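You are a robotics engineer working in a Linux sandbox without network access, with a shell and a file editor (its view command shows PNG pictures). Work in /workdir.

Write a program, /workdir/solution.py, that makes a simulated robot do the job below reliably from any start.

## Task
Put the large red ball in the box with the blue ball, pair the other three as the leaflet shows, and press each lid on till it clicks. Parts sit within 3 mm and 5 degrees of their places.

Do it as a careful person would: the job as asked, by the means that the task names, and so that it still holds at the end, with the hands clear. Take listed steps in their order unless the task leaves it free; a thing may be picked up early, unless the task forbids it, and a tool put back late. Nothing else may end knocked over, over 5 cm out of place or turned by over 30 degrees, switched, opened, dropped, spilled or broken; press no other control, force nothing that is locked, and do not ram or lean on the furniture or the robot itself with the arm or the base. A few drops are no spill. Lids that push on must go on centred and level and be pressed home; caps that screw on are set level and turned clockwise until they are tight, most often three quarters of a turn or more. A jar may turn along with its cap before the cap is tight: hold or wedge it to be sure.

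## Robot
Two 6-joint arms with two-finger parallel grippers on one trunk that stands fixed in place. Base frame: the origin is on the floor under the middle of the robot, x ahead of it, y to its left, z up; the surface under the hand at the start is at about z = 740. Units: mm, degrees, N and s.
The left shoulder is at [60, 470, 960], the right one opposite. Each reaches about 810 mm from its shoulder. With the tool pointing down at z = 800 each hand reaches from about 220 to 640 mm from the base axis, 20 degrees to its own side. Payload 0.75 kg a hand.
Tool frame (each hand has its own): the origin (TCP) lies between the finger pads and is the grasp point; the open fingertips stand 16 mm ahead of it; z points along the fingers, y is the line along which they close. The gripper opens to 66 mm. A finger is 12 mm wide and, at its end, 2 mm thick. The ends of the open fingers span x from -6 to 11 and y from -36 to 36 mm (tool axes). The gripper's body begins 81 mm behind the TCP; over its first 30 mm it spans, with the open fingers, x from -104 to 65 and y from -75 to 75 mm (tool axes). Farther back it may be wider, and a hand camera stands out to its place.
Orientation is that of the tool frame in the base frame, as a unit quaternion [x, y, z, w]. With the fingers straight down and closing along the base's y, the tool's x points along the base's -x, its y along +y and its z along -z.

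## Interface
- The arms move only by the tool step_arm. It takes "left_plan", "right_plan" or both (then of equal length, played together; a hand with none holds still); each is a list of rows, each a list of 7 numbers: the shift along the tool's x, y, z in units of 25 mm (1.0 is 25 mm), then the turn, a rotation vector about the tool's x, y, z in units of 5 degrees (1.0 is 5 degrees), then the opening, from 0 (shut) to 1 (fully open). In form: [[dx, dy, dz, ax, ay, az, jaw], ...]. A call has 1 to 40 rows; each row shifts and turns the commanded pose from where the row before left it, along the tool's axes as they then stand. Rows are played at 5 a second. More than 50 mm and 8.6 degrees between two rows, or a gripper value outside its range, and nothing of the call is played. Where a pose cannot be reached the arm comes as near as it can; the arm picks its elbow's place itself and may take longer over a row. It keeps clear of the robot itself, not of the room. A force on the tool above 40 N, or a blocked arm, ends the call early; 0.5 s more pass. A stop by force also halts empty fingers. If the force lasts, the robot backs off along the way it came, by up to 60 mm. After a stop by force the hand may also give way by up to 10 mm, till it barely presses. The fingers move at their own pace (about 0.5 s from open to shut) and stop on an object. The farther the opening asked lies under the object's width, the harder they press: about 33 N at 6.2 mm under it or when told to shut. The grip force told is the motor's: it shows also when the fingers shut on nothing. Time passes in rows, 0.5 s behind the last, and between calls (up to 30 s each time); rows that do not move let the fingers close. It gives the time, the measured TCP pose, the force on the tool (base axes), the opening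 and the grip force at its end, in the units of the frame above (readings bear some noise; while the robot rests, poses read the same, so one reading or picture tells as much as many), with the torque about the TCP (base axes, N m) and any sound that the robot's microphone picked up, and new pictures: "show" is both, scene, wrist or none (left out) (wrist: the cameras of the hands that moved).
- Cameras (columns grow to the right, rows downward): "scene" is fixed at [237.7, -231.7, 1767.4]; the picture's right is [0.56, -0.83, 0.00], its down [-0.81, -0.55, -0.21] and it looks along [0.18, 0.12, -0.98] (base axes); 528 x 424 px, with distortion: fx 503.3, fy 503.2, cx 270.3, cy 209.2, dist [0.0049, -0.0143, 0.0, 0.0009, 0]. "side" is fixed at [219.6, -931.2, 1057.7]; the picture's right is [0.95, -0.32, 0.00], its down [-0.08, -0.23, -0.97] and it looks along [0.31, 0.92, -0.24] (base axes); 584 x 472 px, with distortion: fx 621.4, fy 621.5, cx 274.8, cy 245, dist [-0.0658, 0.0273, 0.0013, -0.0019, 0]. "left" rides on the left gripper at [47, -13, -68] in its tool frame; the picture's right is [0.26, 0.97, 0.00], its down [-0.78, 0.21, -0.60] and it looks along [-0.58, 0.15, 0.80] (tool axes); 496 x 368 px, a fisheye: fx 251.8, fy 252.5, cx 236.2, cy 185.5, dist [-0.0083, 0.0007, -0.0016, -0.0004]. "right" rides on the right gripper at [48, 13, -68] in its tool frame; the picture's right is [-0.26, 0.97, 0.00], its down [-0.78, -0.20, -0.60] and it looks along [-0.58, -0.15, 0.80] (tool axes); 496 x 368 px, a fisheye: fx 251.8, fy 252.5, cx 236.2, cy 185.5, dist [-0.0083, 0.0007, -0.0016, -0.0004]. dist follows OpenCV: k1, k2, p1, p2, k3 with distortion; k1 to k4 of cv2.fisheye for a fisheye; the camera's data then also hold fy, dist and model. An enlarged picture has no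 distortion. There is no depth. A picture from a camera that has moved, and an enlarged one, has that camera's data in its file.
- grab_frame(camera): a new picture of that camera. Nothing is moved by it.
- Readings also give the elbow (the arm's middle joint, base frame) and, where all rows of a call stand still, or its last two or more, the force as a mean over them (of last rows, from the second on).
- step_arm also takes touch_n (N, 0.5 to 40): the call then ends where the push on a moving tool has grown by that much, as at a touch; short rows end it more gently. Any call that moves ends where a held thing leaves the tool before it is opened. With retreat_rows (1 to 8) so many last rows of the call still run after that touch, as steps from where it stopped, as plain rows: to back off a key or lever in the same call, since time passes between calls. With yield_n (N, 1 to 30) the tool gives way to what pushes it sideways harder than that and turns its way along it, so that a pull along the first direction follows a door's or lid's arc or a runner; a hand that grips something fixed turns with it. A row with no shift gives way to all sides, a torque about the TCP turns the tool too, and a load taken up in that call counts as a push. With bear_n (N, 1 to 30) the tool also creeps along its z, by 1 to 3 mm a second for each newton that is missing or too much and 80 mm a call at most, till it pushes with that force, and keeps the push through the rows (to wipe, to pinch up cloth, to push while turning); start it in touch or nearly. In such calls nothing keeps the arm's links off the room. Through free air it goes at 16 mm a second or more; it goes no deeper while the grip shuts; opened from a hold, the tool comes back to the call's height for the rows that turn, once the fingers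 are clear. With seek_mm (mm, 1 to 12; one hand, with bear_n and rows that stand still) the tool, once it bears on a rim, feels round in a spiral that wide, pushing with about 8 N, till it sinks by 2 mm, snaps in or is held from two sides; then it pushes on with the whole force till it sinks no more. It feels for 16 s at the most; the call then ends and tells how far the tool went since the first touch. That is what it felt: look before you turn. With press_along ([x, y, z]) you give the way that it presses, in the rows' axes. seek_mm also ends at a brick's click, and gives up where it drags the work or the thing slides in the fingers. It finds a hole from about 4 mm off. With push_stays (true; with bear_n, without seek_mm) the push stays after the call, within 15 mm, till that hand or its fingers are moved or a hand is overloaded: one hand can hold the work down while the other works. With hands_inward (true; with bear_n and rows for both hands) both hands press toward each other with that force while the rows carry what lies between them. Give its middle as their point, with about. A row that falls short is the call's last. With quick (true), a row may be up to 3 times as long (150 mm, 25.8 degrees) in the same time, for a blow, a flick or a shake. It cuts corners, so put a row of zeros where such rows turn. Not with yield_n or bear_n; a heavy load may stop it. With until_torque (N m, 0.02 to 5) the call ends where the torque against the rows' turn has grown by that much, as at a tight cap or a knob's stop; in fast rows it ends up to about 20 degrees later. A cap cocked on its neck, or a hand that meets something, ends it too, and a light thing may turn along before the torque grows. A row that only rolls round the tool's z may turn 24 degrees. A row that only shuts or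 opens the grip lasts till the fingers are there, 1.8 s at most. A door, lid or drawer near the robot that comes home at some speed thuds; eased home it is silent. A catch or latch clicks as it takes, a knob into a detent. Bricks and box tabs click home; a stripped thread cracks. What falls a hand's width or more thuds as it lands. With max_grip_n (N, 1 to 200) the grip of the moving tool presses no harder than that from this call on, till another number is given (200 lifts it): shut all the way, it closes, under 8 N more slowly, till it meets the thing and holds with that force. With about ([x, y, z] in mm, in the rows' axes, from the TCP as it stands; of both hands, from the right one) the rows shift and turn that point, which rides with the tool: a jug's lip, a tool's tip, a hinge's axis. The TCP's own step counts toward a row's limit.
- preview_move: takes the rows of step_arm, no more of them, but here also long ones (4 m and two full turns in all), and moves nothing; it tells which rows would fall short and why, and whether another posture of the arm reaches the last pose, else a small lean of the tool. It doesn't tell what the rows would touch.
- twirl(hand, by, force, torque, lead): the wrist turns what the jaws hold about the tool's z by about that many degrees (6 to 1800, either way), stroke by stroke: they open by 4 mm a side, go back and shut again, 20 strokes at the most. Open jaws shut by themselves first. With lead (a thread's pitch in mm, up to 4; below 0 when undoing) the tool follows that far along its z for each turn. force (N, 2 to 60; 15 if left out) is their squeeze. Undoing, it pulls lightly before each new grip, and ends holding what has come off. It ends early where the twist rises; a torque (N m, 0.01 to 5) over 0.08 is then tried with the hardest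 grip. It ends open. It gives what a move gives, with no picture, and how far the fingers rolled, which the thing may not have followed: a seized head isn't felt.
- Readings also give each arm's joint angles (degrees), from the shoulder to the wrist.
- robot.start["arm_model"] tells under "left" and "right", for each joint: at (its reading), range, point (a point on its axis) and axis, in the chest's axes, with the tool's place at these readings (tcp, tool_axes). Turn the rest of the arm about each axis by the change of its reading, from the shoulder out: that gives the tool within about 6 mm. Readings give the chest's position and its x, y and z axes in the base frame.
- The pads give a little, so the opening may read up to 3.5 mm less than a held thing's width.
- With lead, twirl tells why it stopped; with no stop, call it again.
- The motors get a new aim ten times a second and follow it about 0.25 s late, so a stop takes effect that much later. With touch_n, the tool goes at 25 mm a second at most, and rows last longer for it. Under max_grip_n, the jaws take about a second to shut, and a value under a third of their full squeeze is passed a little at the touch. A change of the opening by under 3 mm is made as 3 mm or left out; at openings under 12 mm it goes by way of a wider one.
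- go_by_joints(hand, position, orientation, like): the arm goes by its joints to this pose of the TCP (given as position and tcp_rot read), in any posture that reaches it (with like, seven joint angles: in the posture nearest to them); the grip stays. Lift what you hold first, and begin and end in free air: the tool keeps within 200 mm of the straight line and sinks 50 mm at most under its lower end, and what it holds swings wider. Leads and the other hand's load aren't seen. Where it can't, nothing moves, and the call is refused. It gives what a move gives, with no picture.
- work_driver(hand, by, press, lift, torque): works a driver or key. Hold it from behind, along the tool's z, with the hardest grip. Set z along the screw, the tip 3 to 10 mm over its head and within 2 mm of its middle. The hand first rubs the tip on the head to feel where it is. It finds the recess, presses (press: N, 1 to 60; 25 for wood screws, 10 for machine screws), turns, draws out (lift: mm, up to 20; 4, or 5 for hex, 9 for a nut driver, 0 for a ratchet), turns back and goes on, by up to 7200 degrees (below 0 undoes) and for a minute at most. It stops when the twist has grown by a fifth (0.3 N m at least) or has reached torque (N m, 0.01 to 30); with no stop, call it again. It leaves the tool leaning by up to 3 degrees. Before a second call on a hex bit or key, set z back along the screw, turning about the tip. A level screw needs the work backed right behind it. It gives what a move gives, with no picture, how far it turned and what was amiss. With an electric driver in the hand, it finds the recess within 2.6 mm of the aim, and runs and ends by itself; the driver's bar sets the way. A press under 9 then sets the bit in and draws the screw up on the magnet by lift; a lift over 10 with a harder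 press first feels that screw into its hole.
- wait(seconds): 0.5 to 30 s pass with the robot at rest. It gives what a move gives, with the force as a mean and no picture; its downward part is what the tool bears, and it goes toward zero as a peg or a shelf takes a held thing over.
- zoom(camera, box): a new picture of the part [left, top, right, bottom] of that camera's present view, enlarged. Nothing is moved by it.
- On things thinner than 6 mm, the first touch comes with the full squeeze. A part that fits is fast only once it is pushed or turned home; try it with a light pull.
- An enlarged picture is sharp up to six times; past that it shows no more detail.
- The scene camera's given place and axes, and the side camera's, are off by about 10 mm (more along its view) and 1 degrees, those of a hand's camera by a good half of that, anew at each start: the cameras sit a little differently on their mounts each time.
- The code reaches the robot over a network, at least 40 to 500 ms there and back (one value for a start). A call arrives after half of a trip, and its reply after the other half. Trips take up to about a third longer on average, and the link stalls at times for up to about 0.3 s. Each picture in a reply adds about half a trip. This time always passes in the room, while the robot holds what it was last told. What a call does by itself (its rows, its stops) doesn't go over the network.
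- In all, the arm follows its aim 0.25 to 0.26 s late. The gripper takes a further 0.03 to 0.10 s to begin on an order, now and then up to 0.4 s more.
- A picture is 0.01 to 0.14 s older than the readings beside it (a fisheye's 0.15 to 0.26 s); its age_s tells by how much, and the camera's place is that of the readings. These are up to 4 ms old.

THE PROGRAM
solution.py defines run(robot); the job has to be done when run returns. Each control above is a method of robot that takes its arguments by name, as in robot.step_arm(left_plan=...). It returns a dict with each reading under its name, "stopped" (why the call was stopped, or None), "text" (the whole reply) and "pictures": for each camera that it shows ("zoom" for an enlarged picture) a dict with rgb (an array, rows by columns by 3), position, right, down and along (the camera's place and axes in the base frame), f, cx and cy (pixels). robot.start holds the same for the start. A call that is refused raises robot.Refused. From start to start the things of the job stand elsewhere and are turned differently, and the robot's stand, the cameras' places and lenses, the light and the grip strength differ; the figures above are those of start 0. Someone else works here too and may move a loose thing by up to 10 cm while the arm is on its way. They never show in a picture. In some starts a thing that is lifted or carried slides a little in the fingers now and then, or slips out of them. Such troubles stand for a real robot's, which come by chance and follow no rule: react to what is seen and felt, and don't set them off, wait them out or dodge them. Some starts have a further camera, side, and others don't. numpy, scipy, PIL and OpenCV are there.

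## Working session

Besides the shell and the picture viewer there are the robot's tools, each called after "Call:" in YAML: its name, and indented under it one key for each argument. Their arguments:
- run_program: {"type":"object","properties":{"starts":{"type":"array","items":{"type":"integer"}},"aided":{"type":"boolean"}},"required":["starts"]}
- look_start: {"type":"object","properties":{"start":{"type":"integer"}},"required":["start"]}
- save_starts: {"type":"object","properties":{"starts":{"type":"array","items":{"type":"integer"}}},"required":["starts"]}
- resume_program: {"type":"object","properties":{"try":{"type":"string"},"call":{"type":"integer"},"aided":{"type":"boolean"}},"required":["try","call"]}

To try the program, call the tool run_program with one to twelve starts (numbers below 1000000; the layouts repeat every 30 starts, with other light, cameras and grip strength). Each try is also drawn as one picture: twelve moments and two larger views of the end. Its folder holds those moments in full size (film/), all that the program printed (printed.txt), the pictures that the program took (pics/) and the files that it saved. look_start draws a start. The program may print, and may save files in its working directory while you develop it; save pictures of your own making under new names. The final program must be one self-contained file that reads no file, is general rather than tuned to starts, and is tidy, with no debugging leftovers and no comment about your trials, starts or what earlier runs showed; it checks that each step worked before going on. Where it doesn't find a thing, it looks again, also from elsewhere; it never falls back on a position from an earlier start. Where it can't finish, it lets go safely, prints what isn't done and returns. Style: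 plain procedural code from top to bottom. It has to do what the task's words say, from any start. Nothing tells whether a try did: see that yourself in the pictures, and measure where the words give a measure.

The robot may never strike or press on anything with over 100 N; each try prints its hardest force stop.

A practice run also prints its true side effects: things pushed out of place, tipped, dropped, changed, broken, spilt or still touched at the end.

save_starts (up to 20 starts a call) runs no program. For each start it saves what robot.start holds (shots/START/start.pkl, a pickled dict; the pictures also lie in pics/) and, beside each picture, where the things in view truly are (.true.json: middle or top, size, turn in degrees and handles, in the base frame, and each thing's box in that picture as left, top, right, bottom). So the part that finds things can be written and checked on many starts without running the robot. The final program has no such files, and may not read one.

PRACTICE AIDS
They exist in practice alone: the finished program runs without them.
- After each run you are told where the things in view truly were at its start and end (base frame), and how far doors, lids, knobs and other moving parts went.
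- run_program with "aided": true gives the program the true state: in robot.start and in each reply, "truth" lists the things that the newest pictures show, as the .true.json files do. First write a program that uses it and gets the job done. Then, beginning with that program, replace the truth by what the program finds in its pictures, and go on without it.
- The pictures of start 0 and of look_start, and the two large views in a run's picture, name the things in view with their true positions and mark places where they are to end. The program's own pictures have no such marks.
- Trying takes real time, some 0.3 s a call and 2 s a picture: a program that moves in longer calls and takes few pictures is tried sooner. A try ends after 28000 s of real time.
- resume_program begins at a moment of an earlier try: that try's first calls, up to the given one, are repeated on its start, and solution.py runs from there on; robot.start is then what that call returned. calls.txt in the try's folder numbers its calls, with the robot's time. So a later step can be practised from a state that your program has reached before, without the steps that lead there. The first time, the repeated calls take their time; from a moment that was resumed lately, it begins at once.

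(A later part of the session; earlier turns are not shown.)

```bash
cd /workdir && sed -n 125,202p src/p2_edges.py; cat src/p4*.py
```

```text
        return steps[2:-2], 1.4 * np.sqrt(both) * no_glare
    return steps[2:-2], rise[np.arange(len(at)), :, layer.astype(int)]


def refine_fit(picture, seen, guess, model, centre, spread, reaches):
    """Pulls the pose of a model in the camera's frame onto the edges in the picture."""
    failed = dict(seen=seen, score=0.0, share=0.0, count=0, doubt=np.diag(spread ** 2))
    for reach in reaches:
        edges = model(inverse(seen)[:3, 3])
        at, normal = edge_view(picture, seen, edges)
        keep = in_view(picture, at)
        edges, at, normal = edges[keep], at[keep], normal[keep]
        if len(edges) < 20:
            return failed
        steps, slope = edge_slopes(picture, at, normal, edges[:, 9], reach + 1)
        before, middle, after = slope[:, :-2], slope[:, 1:-1], slope[:, 2:]
        strength = np.where((middle >= before) & (middle > after), np.clip(middle / 0.12 - 0.15, 0, 1), 0)
        offsets = steps[1:-1] + 0.25 * (before - after) / np.minimum(before - 2 * middle + after, -1e-6)
        offsets = np.where(strength > 0, offsets, 0)
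        jacobian = np.stack([((project(picture, apply(seen @ nudge(0.05 * step, centre), edges[:, :3])) - at)
                              * normal).sum(1) / 0.05 for step in np.eye(6)], 1)
        so_far = gap(inverse(guess) @ seen @ pose(centre), pose(centre))
        step, index = np.zeros(6), np.arange(len(at))
        for width in (0.7 * reach, 0.5 * reach, 0.35 * reach):
            miss = offsets - (jacobian @ step)[:, None]
            liking = strength / (1 + (miss / width) ** 2) ** 2
            best = liking.argmax(1)
            weight = liking[index, best] * edges[:, 10]
            normal_matrix = jacobian.T @ (jacobian * weight[:, None]) + np.diag(spread ** -2.0)
            step = np.linalg.solve(normal_matrix, jacobian.T @ (weight * offsets[index, best]) - so_far / spread ** 2)
        seen = seen @ nudge(step, centre)
    penalty = 0.3 * (((so_far + step) / spread) ** 2).sum()
    return dict(seen=seen, score=weight.sum() - penalty, share=weight.sum() / edges[:, 10].sum(), count=len(edges),
                doubt=np.linalg.inv(normal_matrix))


def likely_poses(picture, guess, model, centre, spread, wanted):
    """Poses about the guess at which the model lies on edges, found by a shrinking random search."""
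    edges = model(inverse(guess)[:3, 3])
    at, normal = edge_view(picture, guess, edges)
    size = np.array(picture["free"].shape[::-1])
    near = np.flatnonzero((np.abs(at - size / 2) < size / 2 + 20).all(1))
    near = near[::max(1, len(near) // 250)]
    if len(near) < 20:
        return []
    edges, normal = edges[near], normal[near]
    layer, index = edges[:, 9].astype(int), np.arange(len(edges))
    random = np.random.default_rng(0)
    steps = random.normal(size=(1500, 6)) * spread
    for blur, scatter in ((3.0, 0.25), (2.0, 0.1), (1.3, 0.0)):
        layers = cv2.GaussianBlur(picture["layers"], (0, 0), blur)
        points = np.einsum("nij,mj->nmi", turn(steps[:, 3:]), edges[:, :3] - centre) + centre + steps[:, None, :3]
        at = project(picture, apply(guess, points))
        slope = sum(sample(np.gradient(layers, axis=1 - axis), at)[:, index, layer] * normal[:, axis]
                    for axis in (0, 1))
        score = (np.clip(slope * blur / 0.06, -0.5, 1) * in_view(picture, at) * edges[:, 10]).sum(1)
        order = np.argsort(0.3 * ((steps / spread) ** 2).sum(1) - score)[:40]
        steps, at = steps[order], at[order]
        if scatter:
            steps = np.vstack([steps, np.repeat(steps, 15, 0) + random.normal(size=(600, 6)) * spread * scatter])
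    chosen = []
    for i in range(len(steps)):
        if len(chosen) < wanted and all(np.abs(at[i] - at[j]).mean() > 1.5 for j in chosen):
            chosen.append(i)
    return [guess @ nudge(steps[i], centre) for i in chosen]


def fit_model(picture, guess, model, centre, spread, enough):
    """Best pose of a model in the camera's frame; spread is the guess's doubt in mm and degrees about centre."""
    centre, spread = np.array(centre, float), np.array(spread, float)
    reaches = (8, 6, 4, 3, 2.5, 2.5)
    best = refine_fit(picture, guess, guess, model, centre, spread, reaches)
    if best["share"] < enough:
        for start in likely_poses(picture, guess, model, centre, spread, 4):
            fit = refine_fit(picture, start, guess, model, centre, spread, reaches[1:])
            if fit["score"] > best["score"]:
                best = fit
    return best


# ---------------------------------------------------------------- the arms' model

def new_arm(start, hand):
    """What is known of an arm. Its "errors" are: base shift, joint offsets, tool shift and tool lean."""
    model = start["arm_model"][hand]
    shoulder, elbow, wrist = np.array(model["point"])[[1, 3, 5]]
    arm = dict(hand=hand, shoulder=shoulder + start["chest position"], upper=length(elbow - shoulder),
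               fore=length(wrist - elbow), palm=length(model["tcp"] - wrist), errors=np.zeros(14), sightings=[],
               lags=[[] for _ in range(6)], opening=OPEN, lost=False)
    take_readings(arm, start)
    arm["aim"] = arm["tcp"]
    arm["mount"] = inverse(arm["tcp"] @ TIPS) @ told_camera(start["pictures"][hand])
    eye = np.array(start["pictures"]["scene"]["position"])
    arm["aside"] = min(range(0, 81, 20), key=lambda swing: hidden_share(arm, swing, eye) + swing / 2000)
    return arm


def forward(arm, joints):
    waist = about_z(joints[0])
    forearm = waist @ about_y(joints[1] + joints[2])
    axes = forearm @ about_z(joints[3]) @ about_y(joints[4]) @ about_z(joints[5])
    elbow = arm["shoulder"] + arm["upper"] * (waist @ about_y(joints[1]))[:, 2]
    return pose(elbow + arm["fore"] * forearm[:, 2] + arm["palm"] * axes[:, 2], axes)


def backward(arm, tcp):
    """Joint angles for a TCP pose; the elbow comes out straight where the pose is too far."""
    wrist = tcp[:3, 3] - arm["palm"] * tcp[:3, 2] - arm["shoulder"]
    upper, fore = arm["upper"], arm["fore"]
    bend = np.arccos(np.clip((wrist @ wrist - upper ** 2 - fore ** 2) / (2 * upper * fore), -1, 1))
    lift = np.arccos(wrist[2] / length(wrist)) - np.arctan2(fore * np.sin(bend), upper + fore * np.cos(bend))
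    joints = np.degrees([np.arctan2(wrist[1], wrist[0]), lift, bend])
    rest = (about_z(joints[0]) @ about_y(joints[1] + joints[2])).T @ tcp[:3, :3]
    return np.r_[joints, np.degrees([np.arctan2(rest[1, 2], rest[0, 2]), np.arccos(np.clip(rest[2, 2], -1, 1)),
                                     np.arctan2(rest[2, 1], -rest[2, 0])])]


def tool_error(errors):
    return pose(errors[9:12], turn([errors[12], errors[13], 0])) @ TIPS


def tips_at(arm, joints):
    """The true frame between the fingertips at these joint readings."""
    errors = arm["errors"]
    return pose(errors[:3]) @ forward(arm, joints + errors[3:9]) @ tool_error(errors)


def joints_for(arm, tips):
    errors = arm["errors"]
    return backward(arm, pose(-errors[:3]) @ tips @ inverse(tool_error(errors))) - errors[3:9]


def tips_now(arm):
    return tips_at(arm, arm["joints"])


def joint_effects(arm, joints, point):
    """How a point that rides with the tool shifts for a degree of each joint."""
    here = apply(forward(arm, joints), point)
    return np.array([apply(forward(arm, joints + 0.01 * step), point) - here for step in np.eye(6)]).T / 0.01


def take_readings(arm, reply):
    """Keeps an arm's readings; the finely read position refines the coarsely read joint angles."""
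    hand = arm["hand"]
    sign = -SIDE[hand]
    joints = np.array(reply[hand + "_joint angles"])[[0, 1, 3, 4, 5, 6]] * [sign, 1, 1, sign, 1, sign] + KINK
    miss = reply[hand + "_position"] - forward(arm, joints)[:3, 3]
    arm["joints"] = joints + np.linalg.pinv(joint_effects(arm, joints, np.zeros(3))) @ miss
    arm["tcp"] = forward(arm, arm["joints"])
    arm["width"] = reply[hand + "_gripper_width"]
    arm["force"] = np.array(reply.get(hand + "_mean force", reply[hand + "_ft_force"]))


def learn_errors(arm):
    """Fits the arm's errors to all the true poses that its camera has taken from the rack."""
    sightings = arm["sightings"][:6] + arm["sightings"][6:][-24:]
    doubt = np.array([15, 15, 4, 1.5, 1.2, 1.5, 2.5, 2.5, 2.5, 2, 2, 2, 0.4, 0.4])

    def misses(errors):
        base, tool = pose(errors[:3]), tool_error(errors)
        return np.concatenate([errors / doubt] + [
            weight @ gap(base @ forward(arm, joints + errors[3:9]) @ tool, tips) for joints, tips, weight in sightings])

    for _ in range(3):
        miss = misses(arm["errors"])
        jacobian = np.array([misses(arm["errors"] + 0.01 * step) - miss for step in np.eye(14)]).T / 0.01
        trust = np.ones(len(miss))
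        for _ in range(4):
            step = np.linalg.lstsq(jacobian * trust[:, None], -miss * trust, rcond=None)[0]
            trust[14:] = (1 + ((miss + jacobian @ step)[14:] / 3) ** 2) ** -0.5
        arm["errors"] = arm["errors"] + step
        if np.abs(step).max() < 0.5:
            break


def loads(arm, joints):
    """Roughly what each joint bears of the arm's weight, in N m."""
    waist, tcp = about_z(joints[0]), forward(arm, joints)
    forearm = waist @ about_y(joints[1] + joints[2]) @ about_z(joints[3])
    wrist = np.cross(UP, 0.7 * tcp[:3, 2])
    elbow = wrist + np.cross(UP, 3.45 * forearm[:, 2])
    return np.array([0, elbow @ waist[:, 1] + 6.3 * np.sin(np.radians(joints[1])), elbow @ waist[:, 1],
                     wrist @ forearm[:, 2], wrist @ forearm[:, 1], 0])


def lag_limits(arm, joints):
    """By how much each joint's aim must lead for the joint to slide down (row 0) or up (row 1).

    The joints sag and stick. The estimate is a regression on the lags that this arm has shown so far.
    """
    load = loads(arm, joints)
    limits = np.zeros((2, 6))
    for j in range(6):
        rows = np.array([[*joints, load[j], way, 0] for way in (-1, 1)] + arm["lags"][j][-50:])
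        where, borne, way, lag = rows[:, :6], rows[:, 6], rows[:, 7], rows[:, 8]
        usual = SAG[j] * borne + way * (DRAG[j] + DRAG_PER_LOAD[j] * np.abs(borne))
        terms = np.c_[0.15 + 0 * way, 0.4 * SAG[j] * borne, 0.4 * (usual - SAG[j] * borne)]
        apart = ((where[:, None, :5] - where[None, :, :5]) ** 2).sum(2)
        kin = terms @ terms.T / SCATTER[j] ** 2 + 0.2 * np.exp(-apart / 500) * (1 + (way[:, None] == way))
        limits[:, j] = usual[:2] + kin[:2, 2:] @ np.linalg.solve(kin[2:, 2:] + np.eye(len(rows) - 2), (lag - usual)[2:])
    return limits


# ---------------------------------------------------------------- moving

def play(job, arm, aims, **options):
    """Sends the arm through commanded TCP poses, and keeps its readings and the sounds that were heard.

    The arm takes shifts to a tenth of a mm and turns to a hundredth of a degree; each row makes up for the last.
    """
    for begin in range(0, len(aims), 40):
        rows, last = [], arm["aim"]
        for aim in aims[begin:begin + 40]:
            step = inverse(last) @ aim
            shift, angles = step[:3, 3].round(1), turn_of(step[:3, :3]).round(2)
            rows.append([*(shift / 25).tolist(), *(angles / 5).tolist(), float(np.clip(arm["opening"] / OPEN, 0, 1))])
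            last = last @ pose(shift, turn(angles))
        reply = job["robot"].step_arm(**{arm["hand"] + "_plan": rows}, **options)
        arm["aim"] = last
        take_readings(arm, reply)
        job["clicks"] += "snap" in reply["text"] or "click" in reply["text"]
        if reply["stopped"] or "out of reach" in reply["text"]:
            arm["aim"], arm["lost"] = arm["tcp"], True
            raise RuntimeError(f"{arm['hand']} arm: {reply['stopped'] or 'out of reach'}")


def follow(job, arm, path):
    """Takes the joints along a path, with the aim leading each one by its friction, and ends without strain."""
    start, path = arm["joints"], np.array(path)
    early, last = lag_limits(arm, start), lag_limits(arm, path[-1])
    way, aims = np.zeros(6), []
    moving = np.abs(path - start).max(0) > LEAST_STEP
    for i, change in enumerate(np.diff(path, axis=0, prepend=[start])):
        way = np.where(moving & (np.abs(change) > 1e-4), np.sign(change), way)
        limits = early + (last - early) * (i + 1) / len(path)
        aims.append(path[i] + limits.mean(0) + way * (limits[1] - limits[0]) / 2)
    aims += [aims[-1]] * 3 + [path[-1] + last.mean(0)]
    aims = np.clip(aims, AIM_LIMITS[0], AIM_LIMITS[1])
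    play(job, arm, [forward(arm, aim) for aim in aims])
    load = loads(arm, arm["joints"])
    lag = aims[-2] - path[-1] + np.clip(path[-1] - arm["joints"], -4 * SCATTER, 4 * SCATTER)
    slid = (way * (arm["joints"] - np.vstack([start, path[:-1]]))).max(0)
    for j in np.flatnonzero((slid > 3 * LEAST_STEP) | (way * (path[-1] - arm["joints"]) > 2 * LEAST_STEP)):
        arm["lags"][j].append([*arm["joints"], load[j], way[j], lag[j]])


def holds_lid(arm):
    return arm["opening"] == 0 and arm["width"] > 3 * BALL


def hand_axes(lean, spin):
    """Tool axes whose z has the level part lean, turned by spin from the usual way round."""
    sine = min(length(lean), 0.999)
    axis = unit(np.array([lean[1], -lean[0], 0.0]))
    return turn(axis * np.degrees(np.arcsin(sine))) @ about_z(spin) @ about_y(180)


def spin_of(tips):
    return -heading(hand_axes(tips[:2, 2], 0).T @ tips[:3, :3])


def straight_path(arm, start, goal, step):
    """Frames on the straight way of the fingertips; the wrist rolls as its joint allows, and a held lid stays level."""
    a, b = joints_for(arm, start), joints_for(arm, goal)
    spin, roughly = spin_of(start), (b[0] - a[0]) - (b[5] - a[5])
    roll = (spin_of(goal) - spin - roughly + 180) % 360 - 180 + roughly
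    swing = roll * holds_lid(arm)
    shift, lean = goal[:3, 3] - start[:3, 3], about_z(-swing) @ goal[:3, 2] - start[:3, 2]
    count = int(1.3 * max(length(shift) / step, (abs(roll) + 80 * length(lean)) / 6.5)) + 2
    parts = np.arange(1, count + 1) / count
    parts = parts - 0.3 * np.sin(2 * np.pi * parts) / (2 * np.pi)
    return [pose(start[:3, 3] + s * shift,
                 hand_axes((about_z(s * swing) @ (start[:3, 2] + s * lean))[:2], spin + s * roll)) for s in parts]


def move(job, arm, goals, step):
    """Moves the fingertips straight from one goal to the next, by about step mm a row."""
    frames = [tips_now(arm)]
    for goal in goals:
        frames += straight_path(arm, frames[-1], goal, step)
    follow(job, arm, [joints_for(arm, frame) for frame in frames[1:]])


def settle(job, arm, goal, tolerance, floor=-np.inf):
    """Moves to a goal nearby, and corrects till the readings are within the tolerance of it or under the floor."""
    for tries in range(24):
        now = tips_now(arm)
        miss = gap(goal, now) / (1 + max(tries - 8, 0) / 12)
        there = length(miss[:2]) < tolerance and abs(miss[2]) < 1.6 and length(miss[3:]) < 0.5 + tolerance
        if there or now[2, 3] < floor:
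            return
        if tries > 3 and length(miss[:3]) > 10:
            break
        move(job, arm, [goal], 2)
    raise RuntimeError(f"{arm['hand']} hand: it does not get to its place")


def touch_down(job, arm, goal):
    """A short, slow move; it may end in touch, so that it tells nothing of the joints' lags."""
    lags = [list(shown) for shown in arm["lags"]]
    follow(job, arm, np.linspace(arm["joints"], joints_for(arm, goal), 8)[1:])
    arm["lags"] = lags


def push_down(job, arm, joints, force):
    """Strains the soft joints so that the fingertips, if held at these joint angles, push straight down."""
    strain = GIVE * -joint_effects(arm, joints, TIPS[:3, 3])[2] * np.degrees(force) / 1000
    limits = lag_limits(arm, joints)
    aim = joints + strain + limits.mean(0) + np.clip(strain / 0.2, -1, 1) * (limits[1] - limits[0]) / 2
    aims = np.clip(np.linspace(backward(arm, arm["aim"]), aim, 7), AIM_LIMITS[0], AIM_LIMITS[1])
    play(job, arm, [forward(arm, aim) for aim in [*aims[1:], aims[-1]]])


def set_fingers(job, arm, opening, **options):
    arm["opening"] = opening
    play(job, arm, [arm["aim"]] * 6, **options)


def take_up_aim(job, arm):
    """Makes the commanded pose known, at the start and after a stop. The hand has to be in free air."""
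    aim = forward(arm, arm["joints"] + lag_limits(arm, arm["joints"]).mean(0))
    reply = job["robot"].go_by_joints(hand=arm["hand"], position=aim[:3, 3].tolist(),
                                      orientation=Rotation.from_matrix(aim[:3, :3]).as_quat().tolist())
    arm["aim"], arm["lost"] = aim, False
    take_readings(arm, reply)


def parking_place(arm, swing):
    side = SIDE[arm["hand"]]
    return arm["shoulder"] * [1, 1, 0] + about_z(side * swing) @ [320, 70 * side, TABLE + 170]


def hidden_share(arm, swing, eye):
    """How much of the work area a parked arm hides from the eye."""
    tips = parking_place(arm, swing)
    joints = joints_for(arm, pose(tips, hand_axes([0, 0], 0)))
    elbow = arm["shoulder"] + arm["upper"] * (about_z(joints[0]) @ about_y(joints[1]))[:, 2]
    wrist = tips + arm["palm"] * UP
    area = np.mgrid[260:661:25, -360:361:30, TABLE:TABLE + 1].reshape(3, -1).T
    links = ((arm["shoulder"], elbow, 55), (elbow, wrist, 55), (wrist, tips + 100 * UP, 105))
    return np.any([hidden_by_ball(area, eye, centre, radius)
                   for start, end, radius in links for centre in np.linspace(start, end, 8)], 0).mean()


def park(job, arm, swing=0):
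    """Takes a hand out to its side, clear of the other arm; with a swing, the arm turns that much farther out."""
    now = tips_now(arm)
    if length(now[:3, 3] - parking_place(arm, swing)) > 60:
        axes = hand_axes([0, 0], np.clip(arm["joints"][0] - arm["joints"][5], -75, 75))
        goals = [pose(parking_place(arm, angle), axes) for angle in sorted({0, swing})]
        move(job, arm, [raised(now, max(TABLE + 80 - now[2, 3], 0))] + goals, 35)


def clear_view(job):
    """Gets both arms out of the scene camera's view."""
    for arm in job["arms"].values():
        park(job, arm, arm["aside"])


def choose_arm(job, arm):
    """Gets the other arm out of this one's way, and this one back to the front if it has turned out."""
    for other in job["arms"].values():
        if (other is arm) == (abs(tips_now(other)[1, 3]) > 590):
            park(job, other)


# ---------------------------------------------------------------- looking

def scene_picture(job):
    picture = prepared(job["robot"].grab_frame(camera="scene")["pictures"]["scene"], job["balance"])
    return dict(picture, camera=job["scene"], name="scene")


def enlarged(job, picture, points):
    """A new, enlarged picture of the part of a picture that holds these points."""
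    size = np.array(picture["free"].shape[::-1])
    pixels = pixels_of(picture, points)
    span = size * np.clip((np.ptp(pixels, axis=0) / size).max(), 1 / 6, 1)
    corner = np.clip((pixels.min(0) + pixels.max(0) - span) / 2, 0, size - span)
    reply = job["robot"].zoom(camera=picture["name"], box=[int(value) for value in (*corner, *(corner + span))])
    return dict(prepared(reply["pictures"]["zoom"], picture["balance"]), camera=picture["camera"])


def raw_hand_picture(job, arm):
    return job["robot"].grab_frame(camera=arm["hand"])["pictures"][arm["hand"]]


def hand_picture(job, arm):
    """A picture of the hand's camera, with the fingers masked and the camera's true pose as the model has it."""
    picture = prepared(raw_hand_picture(job, arm), arm["balance"])
    picture.update(camera=tips_now(arm) @ arm["mount"], name=arm["hand"])
    fingers = np.zeros(picture["free"].shape, np.uint8)
    for side in (-1, 1):
        for back in range(0, 80, 4):
            points = np.vstack([finger_section(arm["width"], back + more, side) for more in (0, 4)])
            pixels = project(picture, apply(inverse(arm["mount"]), points))
            cv2.fillConvexPoly(fingers, cv2.convexHull(np.rint(pixels).astype(np.int32)), 1)
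    picture["free"] &= cv2.dilate(fingers, disc(4)) == 0
    return picture


def find_mount(job, arm):
    """Finds where the camera sits on the hand, from the outline of the fingers."""
    picture = prepared(raw_hand_picture(job, arm))
    edges = finger_edges(arm["width"])
    fit = fit_model(picture, inverse(picture["camera"]) @ arm["tcp"] @ TIPS, lambda eye: edges, (0, 0, 0),
                    (5, 5, 6, 0.3, 0.3, 0.3), 0.97)
    arm["mount"], arm["balance"] = inverse(fit["seen"]), colour_balance(picture)
    return fit["share"] > 0.8


def sight_rack(job, arm, picture):
    """Takes the camera's true pose from the rack in the picture, and learns the arm's errors from it."""
    rack, tips = job["rack"], tips_now(arm)
    known = len(arm["sightings"]) >= 5
    centre, spread = apply(inverse(rack), tips[:3, 3]), np.array([3, 3, 3, 1, 1, 1]) * (0.7 if known else 3.5)
    fit = fit_model(picture, inverse(picture["camera"]) @ rack, lambda eye: rack_edges(eye, job["covered"]),
                    centre, spread, 0.5 if known else 0.9)
    if not arm["sightings"]:
        fit = best_along_row(picture, fit, centre, spread)
    if fit["share"] < (0.28 if known else 0.45) or fit["count"] < 120:
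        return False
    picture["camera"] = rack @ inverse(fit["seen"])
    axes = np.kron(np.eye(2), rack[:3, :3])
    doubt = 4 * axes @ fit["doubt"] @ axes.T + np.diag([0.25, 0.25, 0.25, 0.08, 0.08, 0.08]) ** 2
    arm["sightings"].append((arm["joints"], picture["camera"] @ inverse(arm["mount"]),
                             np.linalg.inv(np.linalg.cholesky(doubt))))
    learn_errors(arm)
    return True


def rack_picture(job, arm):
    """A picture of the hand's camera whose pose is taken from the rack in it."""
    picture = hand_picture(job, arm)
    if not sight_rack(job, arm, picture):
        raise RuntimeError(f"{arm['hand']} hand: its camera does not find the rack")
    return picture


def calibrate(job, arm):
    """Looks at the rack from several poses, to learn how the true hand differs from its readings."""
    side, rack = SIDE[arm["hand"]], job["rack"][:3, 3]
    middle = np.array([min(rack[0] - 50, 460), side * max(side * rack[1] + 60, 30), TABLE])
    outward = unit(middle[:2] - arm["shoulder"][:2])
    views = ((190, 0.3 * outward, 0), (130, (0.45, 0), 20 * side), (100, (0.1, -0.45 * side), -50 * side),
             (130, 0.25 * outward, -100 * side), (110, (0.5, 0), -170 * side), (90, 0.3 * outward, -170 * side))
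    mounted = False
    for _ in range(2):
        for height, lean, spin in views:
            move(job, arm, [pose(middle + height * UP, hand_axes(lean, spin))], 30)
            mounted = mounted or find_mount(job, arm)
            if mounted:
                sight_rack(job, arm, hand_picture(job, arm))
        if len(arm["sightings"]) >= 5:
            return
    raise RuntimeError(f"the {arm['hand']} hand's camera does not find the rack")
```

```bash
cd /workdir && cat src/p5*.py
```

```text
# ---------------------------------------------------------------- planning

def seat_of(job, colour):
    """Where a ball is to lie: a loose one in the near half of its box, its partner in the far half."""
    return apply(job["rack"], [-SEAT_X if colour in LOOSE else SEAT_X, BOX_Y[job["box_of"][colour]], SEAT_Z])


def home_of(job, box):
    """The frame of a lid that is on a box."""
    return job["rack"] @ pose([0, BOX_Y[box], SHOULDER_Z + LID[2]])


def platforms(job):
    """The low things that a ball may lie on, as frames on the table with half length, half width and height."""
    found = [(job["rack"] @ pose([PLATE_X, 0, 0]), PLATE)] + [(job["rack"] @ pose(tab), TAB) for tab in TAB_AT]
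    return found if job["board"] is None else found + [(job["board"], BOARD)]


def obstacles(job, spared=None):
    """The blocks that a hand keeps off, as inverse frames and half sizes; the thing at spared is left out."""
    rack = job["rack"]
    blocks = [(pose([0, 0, TABLE - 100]), (2000, 2000, 100)), (pose([0, 0, TABLE]), (190, 2000, 100)),
              *platforms(job)]
    for y in BOX_Y:
        frame = rack @ pose([0, y, 0])
        blocks.append((frame, (41.5, 28.5, 15)))
        for side in (-1, 1):
            blocks += [(frame @ pose([side * 33, 0, 0]), (3, 23, RIM_Z)),
                       (frame @ pose([0, side * 20, 0]), (36, 3, RIM_Z))]
    if job["leaflet"] is not None:
        blocks.append((job["leaflet"] @ pose([0, 0, 0], about_y(-LEAFLET_SLOPE)) @ pose([150, 0, -100]),
                       (190, LEAFLET_HALF + 8, 106)))
    things = [(pose(ball), (10, 10, BALL)) for ball in job["balls"].values()] + [(lid, LID) for lid in job["lids"]]
    things += [(rack @ pose([SEAT_X, y, SEAT_Z]), (9, 9, BALL)) for y in BOX_Y]
    blocks += [(home_of(job, box), LID) for box in job["covered"]]
    blocks += [thing for thing in things if spared is None or length(thing[0][:3, 3] - spared) > 15]
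    return np.array([inverse(frame) for frame, _ in blocks]), np.array([half for _, half in blocks], float)


def hand_points(opening):
    """Points on a hand's surface, in the frame between the fingertips."""
    sections = [finger_section(opening, back, side) for back in (0, 6, 14, 25, 40, 58, 75) for side in (-1, 1)]
    fingers = [np.vstack([section, (section[0] + section[3]) / 2]) for section in sections]
    body = (np.mgrid[-38:29:3j, -77:77:7j, -92:-118:2j], np.mgrid[40:63:2j, -28:28:3j, -90:-116:2j],
            np.mgrid[-123:-63:3j, -26:26:3j, -117:-163:2j])
    return np.vstack(fingers + [part.reshape(3, -1).T for part in body])


def reach_cost(arm, tips):
    """Grows toward the joints' limits."""
    joints = joints_for(arm, tips)
    room = np.minimum(joints - PLAN_LIMITS[0], PLAN_LIMITS[1] - joints) / PLAN_EASE
    return AT_LIMIT * (np.maximum(1 - room, 0) ** 4).sum()


def touch_cost(blocks, points, tips):
    """Grows as a part of the hand comes near a block; parts far from the fingertips keep more room."""
    frames, halves = blocks
    local = apply(tips, points) @ frames[:, :3, :3].transpose(0, 2, 1) + frames[:, None, :3, 3]
    room = ((np.abs(local) - halves[:, None]).max(2) + 0.06 * points[:, 2]).min() / 6
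    return AT_LIMIT * max(1 - room, 0) ** 4


def pose_cost(arm, blocks, points, tips):
    """How badly a pose suits a hand that comes down to it from above."""
    cost = reach_cost(arm, tips)
    if cost > 8 * AT_LIMIT:
        return 100 * AT_LIMIT
    return max(cost, reach_cost(arm, raised(tips, 50))) + touch_cost(blocks, points, tips)


def grip_of(shape):
    """The fingertips' frame in a thing's frame; a shape is (heading, lean, roll, shift along the heading, rise)."""
    angle, lean, roll, shift, rise = shape
    axes = about_z(angle - 90) @ about_y(roll) @ about_z(90) @ about_y(180 - lean)
    return pose(about_z(angle) @ [shift, 0, rise], axes)


def shape_cost(shape, most_rise):
    parts = np.abs(shape[1:]) / [56, 24, 33, most_rise]
    return parts ** 2 @ [1.5, 12, 3, 4] + AT_LIMIT * (parts ** 12).sum()


def shapes_of(headings, rolls=(0,), shifts=(0,)):
    """Shapes whose hand leans about the line along which the fingers close."""
    return [np.array([angle, lean, roll, -np.sign(lean) * shift, 0.0]) for roll in rolls for shift in shifts
            for angle in headings for lean in (0, 12, -12, 22, -22, 30, -30, 38, -37, 44)]


def best_shape(cost, shapes, freedom):
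    """The cost and the shape of the best of some shapes; where none is easy, they are varied by the freedom."""
    ranked = sorted(((cost(shape), shape) for shape in shapes), key=first)[:4]
    if ranked[0][0] > 2.5:
        random = np.random.default_rng(0)
        for i in range(len(ranked)):
            for scale in np.geomspace(1, 0.15, 150):
                shape = ranked[i][1] + scale * random.normal(size=5) * freedom
                ranked[i] = min(ranked[i], (cost(shape), shape), key=first)
    return min(ranked, key=first)


def ball_tips(ball, shape):
    return pose(ball) @ grip_of(shape) @ pose([0, 0, BALL_DEPTH])


def ball_grasp(job, arm, ball, spared):
    """The cost and the pose of an arm's best hold on a ball that lies at this place."""
    blocks, points = obstacles(job, spared), hand_points(BALL_OPENING)
    cost, shape = best_shape(lambda one: pose_cost(arm, blocks, points, ball_tips(ball, one)) + shape_cost(one, 3),
                             shapes_of(range(0, 360, 15)), (10, 5, 6, 0, 1))
    return cost, ball_tips(ball, shape)


def ball_release(job, arm, colour):
    """The cost and the pose of an arm's best way to let a ball go into its box, from just over its rim.

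    The fingers have most room across the box, and the camera tells the ball's place best when it looks down.
    """
    ball = seat_of(job, colour) + BALL_LEAVE * UP
    blocks, points = obstacles(job, ball), hand_points(2 * BALL + 4)

    def cost_of(shape):
        tips = ball_tips(ball, shape)
        return (pose_cost(arm, blocks, points, tips) + shape_cost(shape, 7) + 2 * sight_slant(arm, tips, ball) ** 2
                + (tips[:3, 1] @ job["rack"][:3, 0]) ** 2)

    cost, shape = best_shape(cost_of, shapes_of(range(0, 360, 15)), (10, 5, 0, 0, 2))
    return cost, ball_tips(ball, shape)


def lid_grasp(job, arm, lid):
    """The cost and the pose of an arm's best hold on a lid, whatever is to come after."""
    blocks, points = obstacles(job, lid[:3, 3]), hand_points(LID_OPENING)
    cost, shape = best_shape(lambda one: pose_cost(arm, blocks, points, lid @ grip_of(one)) + shape_cost(one, 6),
                             shapes_of((0, 180), (0, 8, -8), (0, 20)), (0, 5, 4, 6, 2))
    return cost, lid @ grip_of(shape)


def sight_slant(arm, tips, place):
    """How obliquely the hand's camera sees a place: 0 from straight above, 1 from the side."""
    return length(unit(place - apply(tips, arm["mount"][:3, 3]))[:2])


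def lid_hold(arm, blocks, points, lid, grip):
    """The cost and the pose of the better way round in which a grip holds a lid; on a box it has to be seen well."""
    poses = [lid @ pose([0, 0, 0], about_z(angle)) @ grip for angle in (0, 180)]
    care = 7 * (lid[2, 3] > TABLE + SHOULDER_Z)
    return min(((pose_cost(arm, blocks, points, tips) + care * sight_slant(arm, tips, lid[:3, 3]) ** 6, tips)
                for tips in poses), key=first)


def lid_holds(job, lid, spared):
    """For both hands and all the grips with which a lid can be put on, the costs and poses at this frame."""
    blocks, points = obstacles(job, spared), hand_points(LID_OPENING)
    costs, holds = [], []
    for arm in job["arms"].values():
        for shape in shapes_of((0,), (0,), (0, 18)):
            cost, tips = lid_hold(arm, blocks, points, lid, grip_of(shape))
            costs.append(cost + shape_cost(shape, 6) / 2)
            holds.append((arm, tips))
    return np.array(costs), holds


def fingertip_pose(job, arm, place):
    """The cost and the pose of an arm's best way to set its shut fingers on a place on top of a ball or a lid."""
    top = pose(place, job["rack"][:3, :3])
    blocks, points = obstacles(job, place - 10 * UP), hand_points(0)
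    cost, shape = best_shape(lambda one: pose_cost(arm, blocks, points, top @ grip_of(one)) + 2 * shape_cost(one, 1)
                             + reach_cost(arm, raised(top, -40) @ grip_of(one)), shapes_of(range(0, 360, 15)),
                             (10, 5, 0, 0, 0))
    return cost, top @ grip_of(shape) @ pose([-4.9 * np.sign(shape[1]), 0, 0])


def travel(job, arm, goal, step):
    """Takes a hand up, across and down to a goal; where it must, it turns nearer to its own side."""
    now, height = tips_now(arm), CARRY_Z + LID[2] * holds_lid(arm)
    start, end = (raised(frame, max(height - frame[2, 3], 0)) for frame in (now, goal))
    middle, inward = (start[:3, 3] + end[:3, 3]) / 2, np.array([400, 200 * SIDE[arm["hand"]], height])
    routes = [[end]] + [[pose(middle + part * (inward - middle), frame[:3, :3]) for frame in (start, end)] + [end]
                        for part in (0.4, 0.7, 1)]
    blocks, points = obstacles(job), hand_points(arm["width"])
    costs = [max(reach_cost(arm, frame) + 3 * touch_cost(blocks, points, raised(frame, -8))
                 for a, b in zip([start] + route, route) for frame in straight_path(arm, a, b, 25)) + 1.5 * rank
             for rank, route in enumerate(routes)]
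    for goals, pace in (([start], 8), (routes[np.argmin(costs)], step), ([goal], 8)):
        if length(gap(goals[-1], tips_now(arm))) > 5:
            move(job, arm, goals, pace)
```

```bash
cd /workdir && cat src/p6*.py
```

```text
# ---------------------------------------------------------------- searching

def views(job):
    """Pictures of the work area: first the scene camera's and then, while more are asked for, the hands'."""
    clear_view(job)
    job["overview"] = scene_picture(job)
    yield job["overview"]
    for arm in job["arms"].values():
        side = SIDE[arm["hand"]]
        choose_arm(job, arm)
        set_fingers(job, arm, OPEN)
        for ahead, aside in ((-130, 280), (-110, 30), (30, 220)):
            place = np.array([job["rack"][0, 3] + ahead, side * aside, TABLE + 130])
            travel(job, arm, pose(place, hand_axes(0.4 * unit(place - arm["shoulder"])[:2], -170 * side)), 30)
            picture = hand_picture(job, arm)
            sight_rack(job, arm, picture)
            yield picture


def resting_place(job, picture, ball):
    """Where, on its line of sight, a ball lies: in a box, on a lid, on a platform or on the table."""
    floors = [(job["rack"] @ pose([0, y, 0]), (30, 17, SEAT_Z - BALL)) for y in BOX_Y]
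    floors += [(lid, LID * [1, 1, 2]) for lid in job["lids"]] + platforms(job)
    pixel = pixels_of(picture, ball)
    for frame, size in floors:
        place = on_level(picture, pixel, TABLE + size[2] + BALL)
        if (np.abs(apply(inverse(frame), place)[:2]) < size[:2]).all():
            return place
    return on_level(picture, pixel, TABLE + BALL)


def seek_ball(job, colour):
    """A ball's place, or None. The places of the other loose things are brought up to date too."""
    seat = seat_of(job, colour)
    for picture in views(job):
        view = ball_view(picture)
        if picture["name"] == "scene":
            job["lids"] = find_lids(picture, job["rack"], job["leaflet"], job["covered"])
            job["balls"] = {other: place for other in LOOSE if other != colour
                            for place in ball_candidates(view, other, job["rack"], job["leaflet"])[:1]}
        places = [seat] if in_view(picture, pixels_of(picture, seat)) else []
        if colour in LOOSE:
            places += ball_candidates(view, colour, job["rack"], job["leaflet"])
        best = (0.0, None)
        for place in places:
            close = enlarged(job, picture, corners(pose(place), 30, 30))
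            best = max(best, fit_ball(close, colour, place, 8, 2), key=first)
            if best[0] > 0.55:
                break
        if best[0] > 0.3:
            job["balls"][colour] = resting_place(job, picture, best[1])
            return job["balls"][colour]
    return None


def seek_lids(job):
    """Finds the lids that are not pressed on yet."""
    job["lids"] = []
    for picture in views(job):
        for lid in find_lids(picture, job["rack"], job["leaflet"], job["covered"]):
            if all(length(lid[:2, 3] - other[:2, 3]) > 40 for other in job["lids"]):
                job["lids"].append(lid)
            if len(job["lids"]) + len(job["covered"]) == len(BOX_Y):
                return


# ---------------------------------------------------------------- handling

def grip(job, arm, width):
    """Shuts the fingers on a thing of this width, and lifts it."""
    arm["taken_at"] = tips_now(arm)
    set_fingers(job, arm, 0)
    check_grip(arm, width)
    move(job, arm, [raised(arm["taken_at"], 25)], 5)
    check_grip(arm, width)


def check_grip(arm, width):
    if not width - 5 < arm["width"] < width + 2.5:
        raise RuntimeError(f"{arm['hand']} hand: the fingers are {arm['width']:.0f} mm apart, not {width:.0f}")


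def let_go(job, arm, opening):
    """Opens the fingers just enough, and lifts the hand away."""
    set_fingers(job, arm, opening)
    move(job, arm, [raised(tips_now(arm), 25)], 4)


def set_down(job, arm, tips):
    travel(job, arm, raised(tips, 12), 20)
    settle(job, arm, raised(tips, 5), 3)
    touch_down(job, arm, tips)
    let_go(job, arm, arm["width"] + 9)


def poise(job, place, height):
    """Brings the shut fingers of the better arm over a place; gives that arm, its pose on the place and its picture."""
    plans = [(*fingertip_pose(job, arm, place), arm) for arm in job["arms"].values()]
    _, top, arm = min(plans, key=lambda plan: plan[0] + length(tips_now(plan[2])[:3, 3] - place) / 300)
    choose_arm(job, arm)
    arm["opening"] = LID_OPENING
    travel(job, arm, raised(top, 20), 25)
    picture = hand_picture(job, arm)
    sight_rack(job, arm, picture)
    set_fingers(job, arm, 0)
    settle(job, arm, raised(top, height), height / 6)
    return arm, top, picture


def recover(job):
    """After trouble: lifts the hands clear, and puts what they still hold back where it was taken."""
    for arm in job["arms"].values():
        holding = arm["opening"] == 0 and arm["width"] > 8
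        if holding and length(gap(tips_now(arm), arm["taken_at"])) < 6:
            let_go(job, arm, arm["width"] + 9)
            holding = False
        if arm["lost"]:
            play(job, arm, [raised(arm["aim"], height) for height in range(0, 45, 5)])
            take_up_aim(job, arm)
        if holding and arm["width"] > 8:
            set_down(job, arm, arm["taken_at"])


def attempt(job, step, *arguments):
    """Carries out a step and tells whether it went well; after trouble the hands are made ready for another go."""
    try:
        step(job, *arguments)
        return True
    except (RuntimeError, job["robot"].Refused) as trouble:
        print(f"Trying again: {trouble}")
        recover(job)
        return False


# ---------------------------------------------------------------- the balls

def sight_ball(job, arm, colour, near, reach, depth, lowest):
    """A lying ball's middle as the hand's camera shows it, but not under the lowest height."""
    picture = hand_picture(job, arm)
    plainness, ball = fit_ball(picture, colour, near, reach, depth)
    if plainness < 0.12:
        raise RuntimeError(f"the {colour} ball is not where it was")
    return on_level(picture, pixels_of(picture, ball), max(ball[2], lowest))


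def sight_held_ball(job, arm, colour):
    """A held ball's middle in the fingertips' frame. A fit that is not midway between the fingers is a false one."""
    picture = rack_picture(job, arm)
    tips, usual = picture["camera"] @ inverse(arm["mount"]), np.array([0, 0, -BALL_DEPTH])
    for reach in (6, 3):
        plainness, seen = fit_ball(picture, colour, apply(tips, usual), reach, 1.5)
        held = apply(inverse(tips), seen)
        if plainness > 0.08 and abs(held[1]) < 1.5:
            return held * [1, 0, 1]
    return usual


def pick_ball(job, arm, colour, grasp):
    choose_arm(job, arm)
    set_fingers(job, arm, 50)
    travel(job, arm, raised(grasp, 35), 30)
    ball = job["balls"].pop(colour)
    around, lowest = pose(-ball) @ grasp, ball[2] - 2
    ball = sight_ball(job, arm, colour, ball, 10, 3, lowest)
    set_fingers(job, arm, BALL_OPENING)
    move(job, arm, [raised(pose(ball) @ around, 20), pose(ball) @ around], 4)
    for _ in range(4):
        ball = sight_ball(job, arm, colour, ball, 5, 1.5, lowest)
        miss = apply(inverse(tips_now(arm)), ball) - inverse(around)[:3, 3]
        if (np.abs(miss) < [1.3, 2, 1.5]).all():
            break
        settle(job, arm, pose(ball) @ around, 1)
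    grip(job, arm, 2 * BALL)


def put_ball(job, arm, colour, release):
    """Lets the held ball go when the hand's camera shows it over its seat."""
    travel(job, arm, raised(release, 12), 20)
    for looks in range(4):
        check_grip(arm, 2 * BALL)
        held = sight_held_ball(job, arm, colour)
        release[:2, 3] += (seat_of(job, colour) - apply(release, held))[:2]
        if looks and length(gap(tips_now(arm), release)[:2]) < 1.1:
            break
        settle(job, arm, release, 0.7)
    let_go(job, arm, 2 * BALL + 3)


def roll_ball(job, colour):
    """Rolls a ball within its box to its seat, under the shut fingertips, which go twice as far as the ball."""
    ball = job["balls"][colour]
    way = seat_of(job, colour) - ball
    arm, top, _ = poise(job, ball + BALL * UP - way / 2, 6)
    for depth in (2.5, 3.5, 4.5):
        touch_down(job, arm, raised(top, -depth))
        if gap(tips_now(arm), top)[2] < 1.5:
            break
    touch_down(job, arm, pose(2 * way) @ raised(top, -2.5))
    move(job, arm, [raised(tips_now(arm), 25)], 3)


def carry_ball(job, colour):
    """Takes a ball to its box, or, if no arm reaches both well, to a place where the other arm can take it over."""
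    arms, ball = list(job["arms"].values()), job["balls"][colour]
    grasps = [ball_grasp(job, arm, ball, ball) for arm in arms]
    releases = [ball_release(job, arm, colour) for arm in arms]
    plans = [(grasps[i][0] + releases[i][0], i, None) for i in (0, 1)]
    if min(plans, key=first)[0] > DETOUR + min(grasps, key=first)[0] + min(releases, key=first)[0]:
        for spot in find_spots(job["overview"], job["rack"], BALL + 2, BALL + 16, (0,))[:12]:
            holds = [ball_grasp(job, arm, spot[:3, 3] + BALL * UP, ball) for arm in arms]
            plans += [(grasps[i][0] + holds[0][0] + DETOUR + holds[1][0] + releases[1 - i][0], i, holds[i][1])
                      for i in (0, 1)]
    cost, i, handover = min(plans, key=first)
    if cost > 4 * AT_LIMIT:
        raise RuntimeError(f"the {colour} ball is out of reach")
    pick_ball(job, arms[i], colour, grasps[i][1])
    if handover is None:
        put_ball(job, arms[i], colour, releases[i][1])
    else:
        set_down(job, arms[i], handover)


def seat_ball(job, colour):
    """Works on a ball till it is seen in its seat or its tries are used up."""
    while True:
        ball = seek_ball(job, colour)
        miss = np.inf if ball is None else length(ball - seat_of(job, colour))
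        job["in_place"][colour] = miss < 3
        if ball is None or miss < 1.9 or job["tried"].count(colour) >= 10:
            return
        job["tried"].append(colour)
        attempt(job, roll_ball if miss < 10 else carry_ball, colour)


def ready_boxes(job):
    """The open boxes that have got their second ball; any ball in them that is off its seat is put right first."""
    for colour, box in job["box_of"].items():
        if box not in job["covered"]:
            seat_ball(job, colour)
    return {job["box_of"][colour] for colour in LOOSE if job["in_place"][colour]}


def check_under_lid(job, picture, box):
    """Looks through a lid that lies on its box; unless it has clicked, it comes off again if a ball has rolled."""
    for colour in [colour for colour in job["box_of"] if job["box_of"][colour] == box]:
        seat = seat_of(job, colour)
        plainness, ball = fit_ball(picture, None, seat, 7, 0.5)
        if plainness > 0.55:
            miss = length(on_level(picture, pixels_of(picture, ball), seat[2]) - seat)
            job["in_place"][colour] = miss < 3
            if miss > 2.7 and not job["clicks"] and job["tried"].count(colour) < 7:
                job["tried"].append(colour)
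                raise RuntimeError(f"the {colour} ball has rolled off its seat")


# ---------------------------------------------------------------- the lids

def sight_lid(job, picture, near, spread):
    lid, share = fit_lid(picture, job["rack"], near, spread)
    if share < 0.35:
        raise RuntimeError("a lid is not where it was")
    return lid


def sight_held_lid(job, arm, picture, held, spread):
    """The fingertips' frame in the frame of the lid that they hold."""
    tips = picture["camera"] @ inverse(arm["mount"])
    return inverse(sight_lid(job, picture, tips @ inverse(held), spread)) @ tips


def pick_lid(job, arm, lid, grasp):
    """Picks a lid up, and gives the fingertips' frame in the lid's."""
    choose_arm(job, arm)
    set_fingers(job, arm, OPEN)
    travel(job, arm, raised(grasp, 40), 30)
    job["lids"] = [other for other in job["lids"] if other is not lid]
    held = inverse(lid) @ grasp
    uneven = np.array([0, 0, 5, 5, 5, 0]) * over_rack(job["rack"], lid[:3, 3], 20)
    lid = sight_lid(job, hand_picture(job, arm), lid, uneven + (4, 4, 2, 0.5, 0.5, 3))
    set_fingers(job, arm, LID_OPENING)
    move(job, arm, [raised(lid @ held, 20), lid @ held], 4)
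    settle(job, arm, sight_lid(job, hand_picture(job, arm), lid, uneven / 4 + (2, 2, 1, 0.3, 0.3, 2)) @ held, 2)
    grip(job, arm, 2 * LID[1])
    return sight_held_lid(job, arm, hand_picture(job, arm), held, (2, 1, 3, 2.5, 3, 2))


def put_lid(job, arm, held, goal):
    """Lets the held lid go, centred and level, just over a box's rim. Steered on the neck, it would rock the box."""
    home = goal @ inverse(held)
    travel(job, arm, raised(goal, 24), 20)
    job["clicks"] = 0
    for looks in range(5):
        check_grip(arm, 2 * LID[1])
        held = sight_held_lid(job, arm, rack_picture(job, arm), held, (2, 0.3, 4, 0.5, 3, 0.5))
        goal = home @ held
        miss = gap(tips_now(arm), goal)
        if looks and (length(miss[:2]) < 0.7 or miss[2] < LID_CAUGHT):
            break
        settle(job, arm, raised(goal, LID_LEAVE), 0.5, goal[2, 3] + LID_CAUGHT)
    let_go(job, arm, LID_OPENING)


def press_lid(job, box):
    """Feels whether a lid sits on its box, and presses on its middle, harder and harder till it has clicked."""
    job["pressed"].append(box)
    arm, top, picture = poise(job, apply(home_of(job, box), LID[2] * UP), 12)
    check_under_lid(job, picture, box)
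    touch_down(job, arm, raised(top, 1))
    touching = arm["joints"]
    for force in (4, 9, 14, 19, 23, 27):
        push_down(job, arm, touching, force)
        if force == 4:
            touching = arm["joints"]
        if abs(gap(tips_now(arm), top)[2] - 0.5) > 3.5:
            break
        if job["clicks"] and force > 15:
            job["covered"].add(box)
            job["clicks"] = 0
            break
    push_down(job, arm, arm["joints"], 0)
    move(job, arm, [raised(top, 30)], 4)
    if box not in job["covered"]:
        raise RuntimeError("a lid did not click")


def lid_stops(job, lid, to_home):
    """Places where a lid can be gripped anew, each with the cost of the rest of its way to the box."""
    spots = find_spots(job["overview"], job["rack"], LID[0] + 6, LID[1] + 8, range(0, 180, 15), lid)[:150]
    spots = [raised(spot, LID[2]) for spot in spots]
    if not spots:
        return []
    holds = np.array([lid_holds(job, spot, lid[:3, 3])[0] for spot in spots])
    rest = DETOUR + (holds + to_home).min(1)
    rest = DETOUR + (holds + np.minimum(to_home, (holds + rest[:, None]).min(0))).min(1)
    return list(zip(rest, spots))


def lid_goal(job, arm, lid, held, places):
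    """The cost, the pose and the place that suit a held lid best."""
    blocks, points = obstacles(job, lid[:3, 3]), hand_points(LID_OPENING)
    plans = [(*lid_hold(arm, blocks, points, place, held), rest, place) for rest, place in places]
    return min(((cost + rest, tips, place) for cost, tips, rest, place in plans), key=first, default=[np.inf])


def carry_lid(job, lids, boxes):
    """Takes one of these lids to one of these boxes, or first to a place on the table where it is gripped anew.

    That is needed where no grip suits both ends, and for a lid from the rack, under which the balls may have rolled.
    """
    picks = [lid_holds(job, lid, lid[:3, 3]) for lid in lids]
    homes = [lid_holds(job, home_of(job, box), lids[0][:3, 3])[0] for box in boxes]
    costs = np.array([[min((pick + home).min() - pick.min() - home.min(), 2 * DETOUR) for home in homes]
                      for pick, _ in picks])
    i, j = min(zip(*linear_sum_assignment(costs)), key=lambda ij: costs[ij] - 3 * min(picks[ij[0]][0].min(), 5))
    lid, box, home, direct = lids[i], boxes[j], home_of(job, boxes[j]), picks[i][0] + homes[j]
    places, plans = [], []
    if not over_rack(job["rack"], lid[:3, 3], 0):
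        places, plans = [(0, home)], [(direct.min(), *picks[i][1][direct.argmin()])]
    if not plans or direct.min() > homes[j].min() + DETOUR:
        places += lid_stops(job, lid, homes[j])
        grasps = [(*lid_grasp(job, arm, lid), arm) for arm in job["arms"].values()]
        grasps += [(cost, tips, arm) for cost, (arm, tips) in zip(*picks[i]) if cost < AT_LIMIT]
        plans += [(cost + lid_goal(job, arm, lid, inverse(lid) @ tips, places)[0], arm, tips)
                  for cost, tips, arm in grasps]
    cost, arm, grasp = min(plans, key=first)
    if cost > 5 * AT_LIMIT:
        raise RuntimeError("a lid is out of reach")
    held = pick_lid(job, arm, lid, grasp)
    _, goal, place = lid_goal(job, arm, lid, held, places)
    if place is home:
        put_lid(job, arm, held, goal)
        press_lid(job, box)
    else:
        set_down(job, arm, goal)


def close_boxes(job):
    """Works on the lids till each box that holds its pair has clicked shut."""
    ready, disturbed = ready_boxes(job), False
    for _ in range(36):
        boxes = sorted(ready - job["covered"])
        if not boxes:
            return
        seek_lids(job)
        on_rack = [lid for lid in job["lids"] if over_rack(job["rack"], lid[:3, 3], 0)]
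        sitting = [box for box in boxes for lid in on_rack
                   if length(gap(lid, home_of(job, box))[:2]) < 4 and job["pressed"].count(box) < 2]
        if sitting:
            attempt(job, press_lid, sitting[0])
        elif on_rack:
            attempt(job, carry_lid, on_rack[:1], boxes)
            job["pressed"], disturbed = [], True
        elif disturbed:
            ready, disturbed = ready_boxes(job), False
        elif job["lids"]:
            disturbed = not attempt(job, carry_lid, job["lids"], boxes)
        else:
            return


# ---------------------------------------------------------------- the job

def seek_rack(job, picture):
    """The rack's frame as the scene camera has it.

    If it isn't found at once, a hand's camera looks for a boxed ball, and the scene camera looks closer there.
    """
    rack = find_rack(picture)
    for arm in job["arms"].values():
        if rack is None:
            place = np.array([420, 60 * SIDE[arm["hand"]], TABLE + 190])
            choose_arm(job, arm)
            move(job, arm, [pose(place, hand_axes(0.3 * unit(place - arm["shoulder"])[:2], 0))], 30)
            raw = raw_hand_picture(job, arm)
            view = ball_view(prepared(raw, colour_balance(raw)))
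            ball = view["places"][peaks(ball_scores(view, PAIRS[0][1], BALL), 1, 1)[0]]
            clear_view(job)
            rack = find_rack(enlarged(job, picture, corners(pose(ball), 110, 250)))
    if rack is None:
        raise RuntimeError("the rack is not in view")
    return rack


def set_up(job):
    """Finds the rack, which all places are counted from, and calibrates the cameras and arms on it."""
    for arm in job["arms"].values():
        take_up_aim(job, arm)
    clear_view(job)
    raw = job["robot"].grab_frame(camera="scene")["pictures"]["scene"]
    job["balance"] = colour_balance(raw)
    picture = dict(prepared(raw, job["balance"]), name="scene")
    rack = seek_rack(job, picture)
    close = enlarged(job, picture, corners(rack, 75, 170))
    seen = fit_model(close, inverse(close["camera"]) @ rack, rack_edges, (0, 0, 20), (2, 2, 12, 0.7, 0.7, 0.5),
                     0.5)["seen"]
    job["rack"] = pose([*rack[:2, 3], TABLE], about_z(heading(rack)))
    job["scene"] = picture["camera"] = close["camera"] = job["rack"] @ inverse(seen)
    job["leaflet"], job["board"] = find_leaflet(picture, job["rack"]), find_board(picture)
    job["box_of"] = find_boxes(close, job["rack"])
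    for arm in job["arms"].values():
        choose_arm(job, arm)
        calibrate(job, arm)


def run(robot):
    job = dict(robot=robot, arms={hand: new_arm(robot.start, hand) for hand in HANDS}, clicks=0, balls={}, lids=[],
               box_of={}, in_place={}, tried=[], pressed=[], covered=set())
    try:
        set_up(job)
        for colour in LOOSE:
            seat_ball(job, colour)
        close_boxes(job)
    except (RuntimeError, robot.Refused) as trouble:
        print(f"Giving up: {trouble}")
    try:
        recover(job)
        clear_view(job)
    except (RuntimeError, robot.Refused) as trouble:
        print(f"The hands could not be drawn back: {trouble}")
    for loose, boxed in PAIRS:
        if not (job["in_place"].get(loose) and job["in_place"].get(boxed)):
            print(f"Not done: the {loose} ball and the {boxed} one were not both seen in their places.")
        if job["box_of"].get(boxed) not in job["covered"]:
            print(f"Not done: no lid has clicked on the box with the {boxed} ball.")
```

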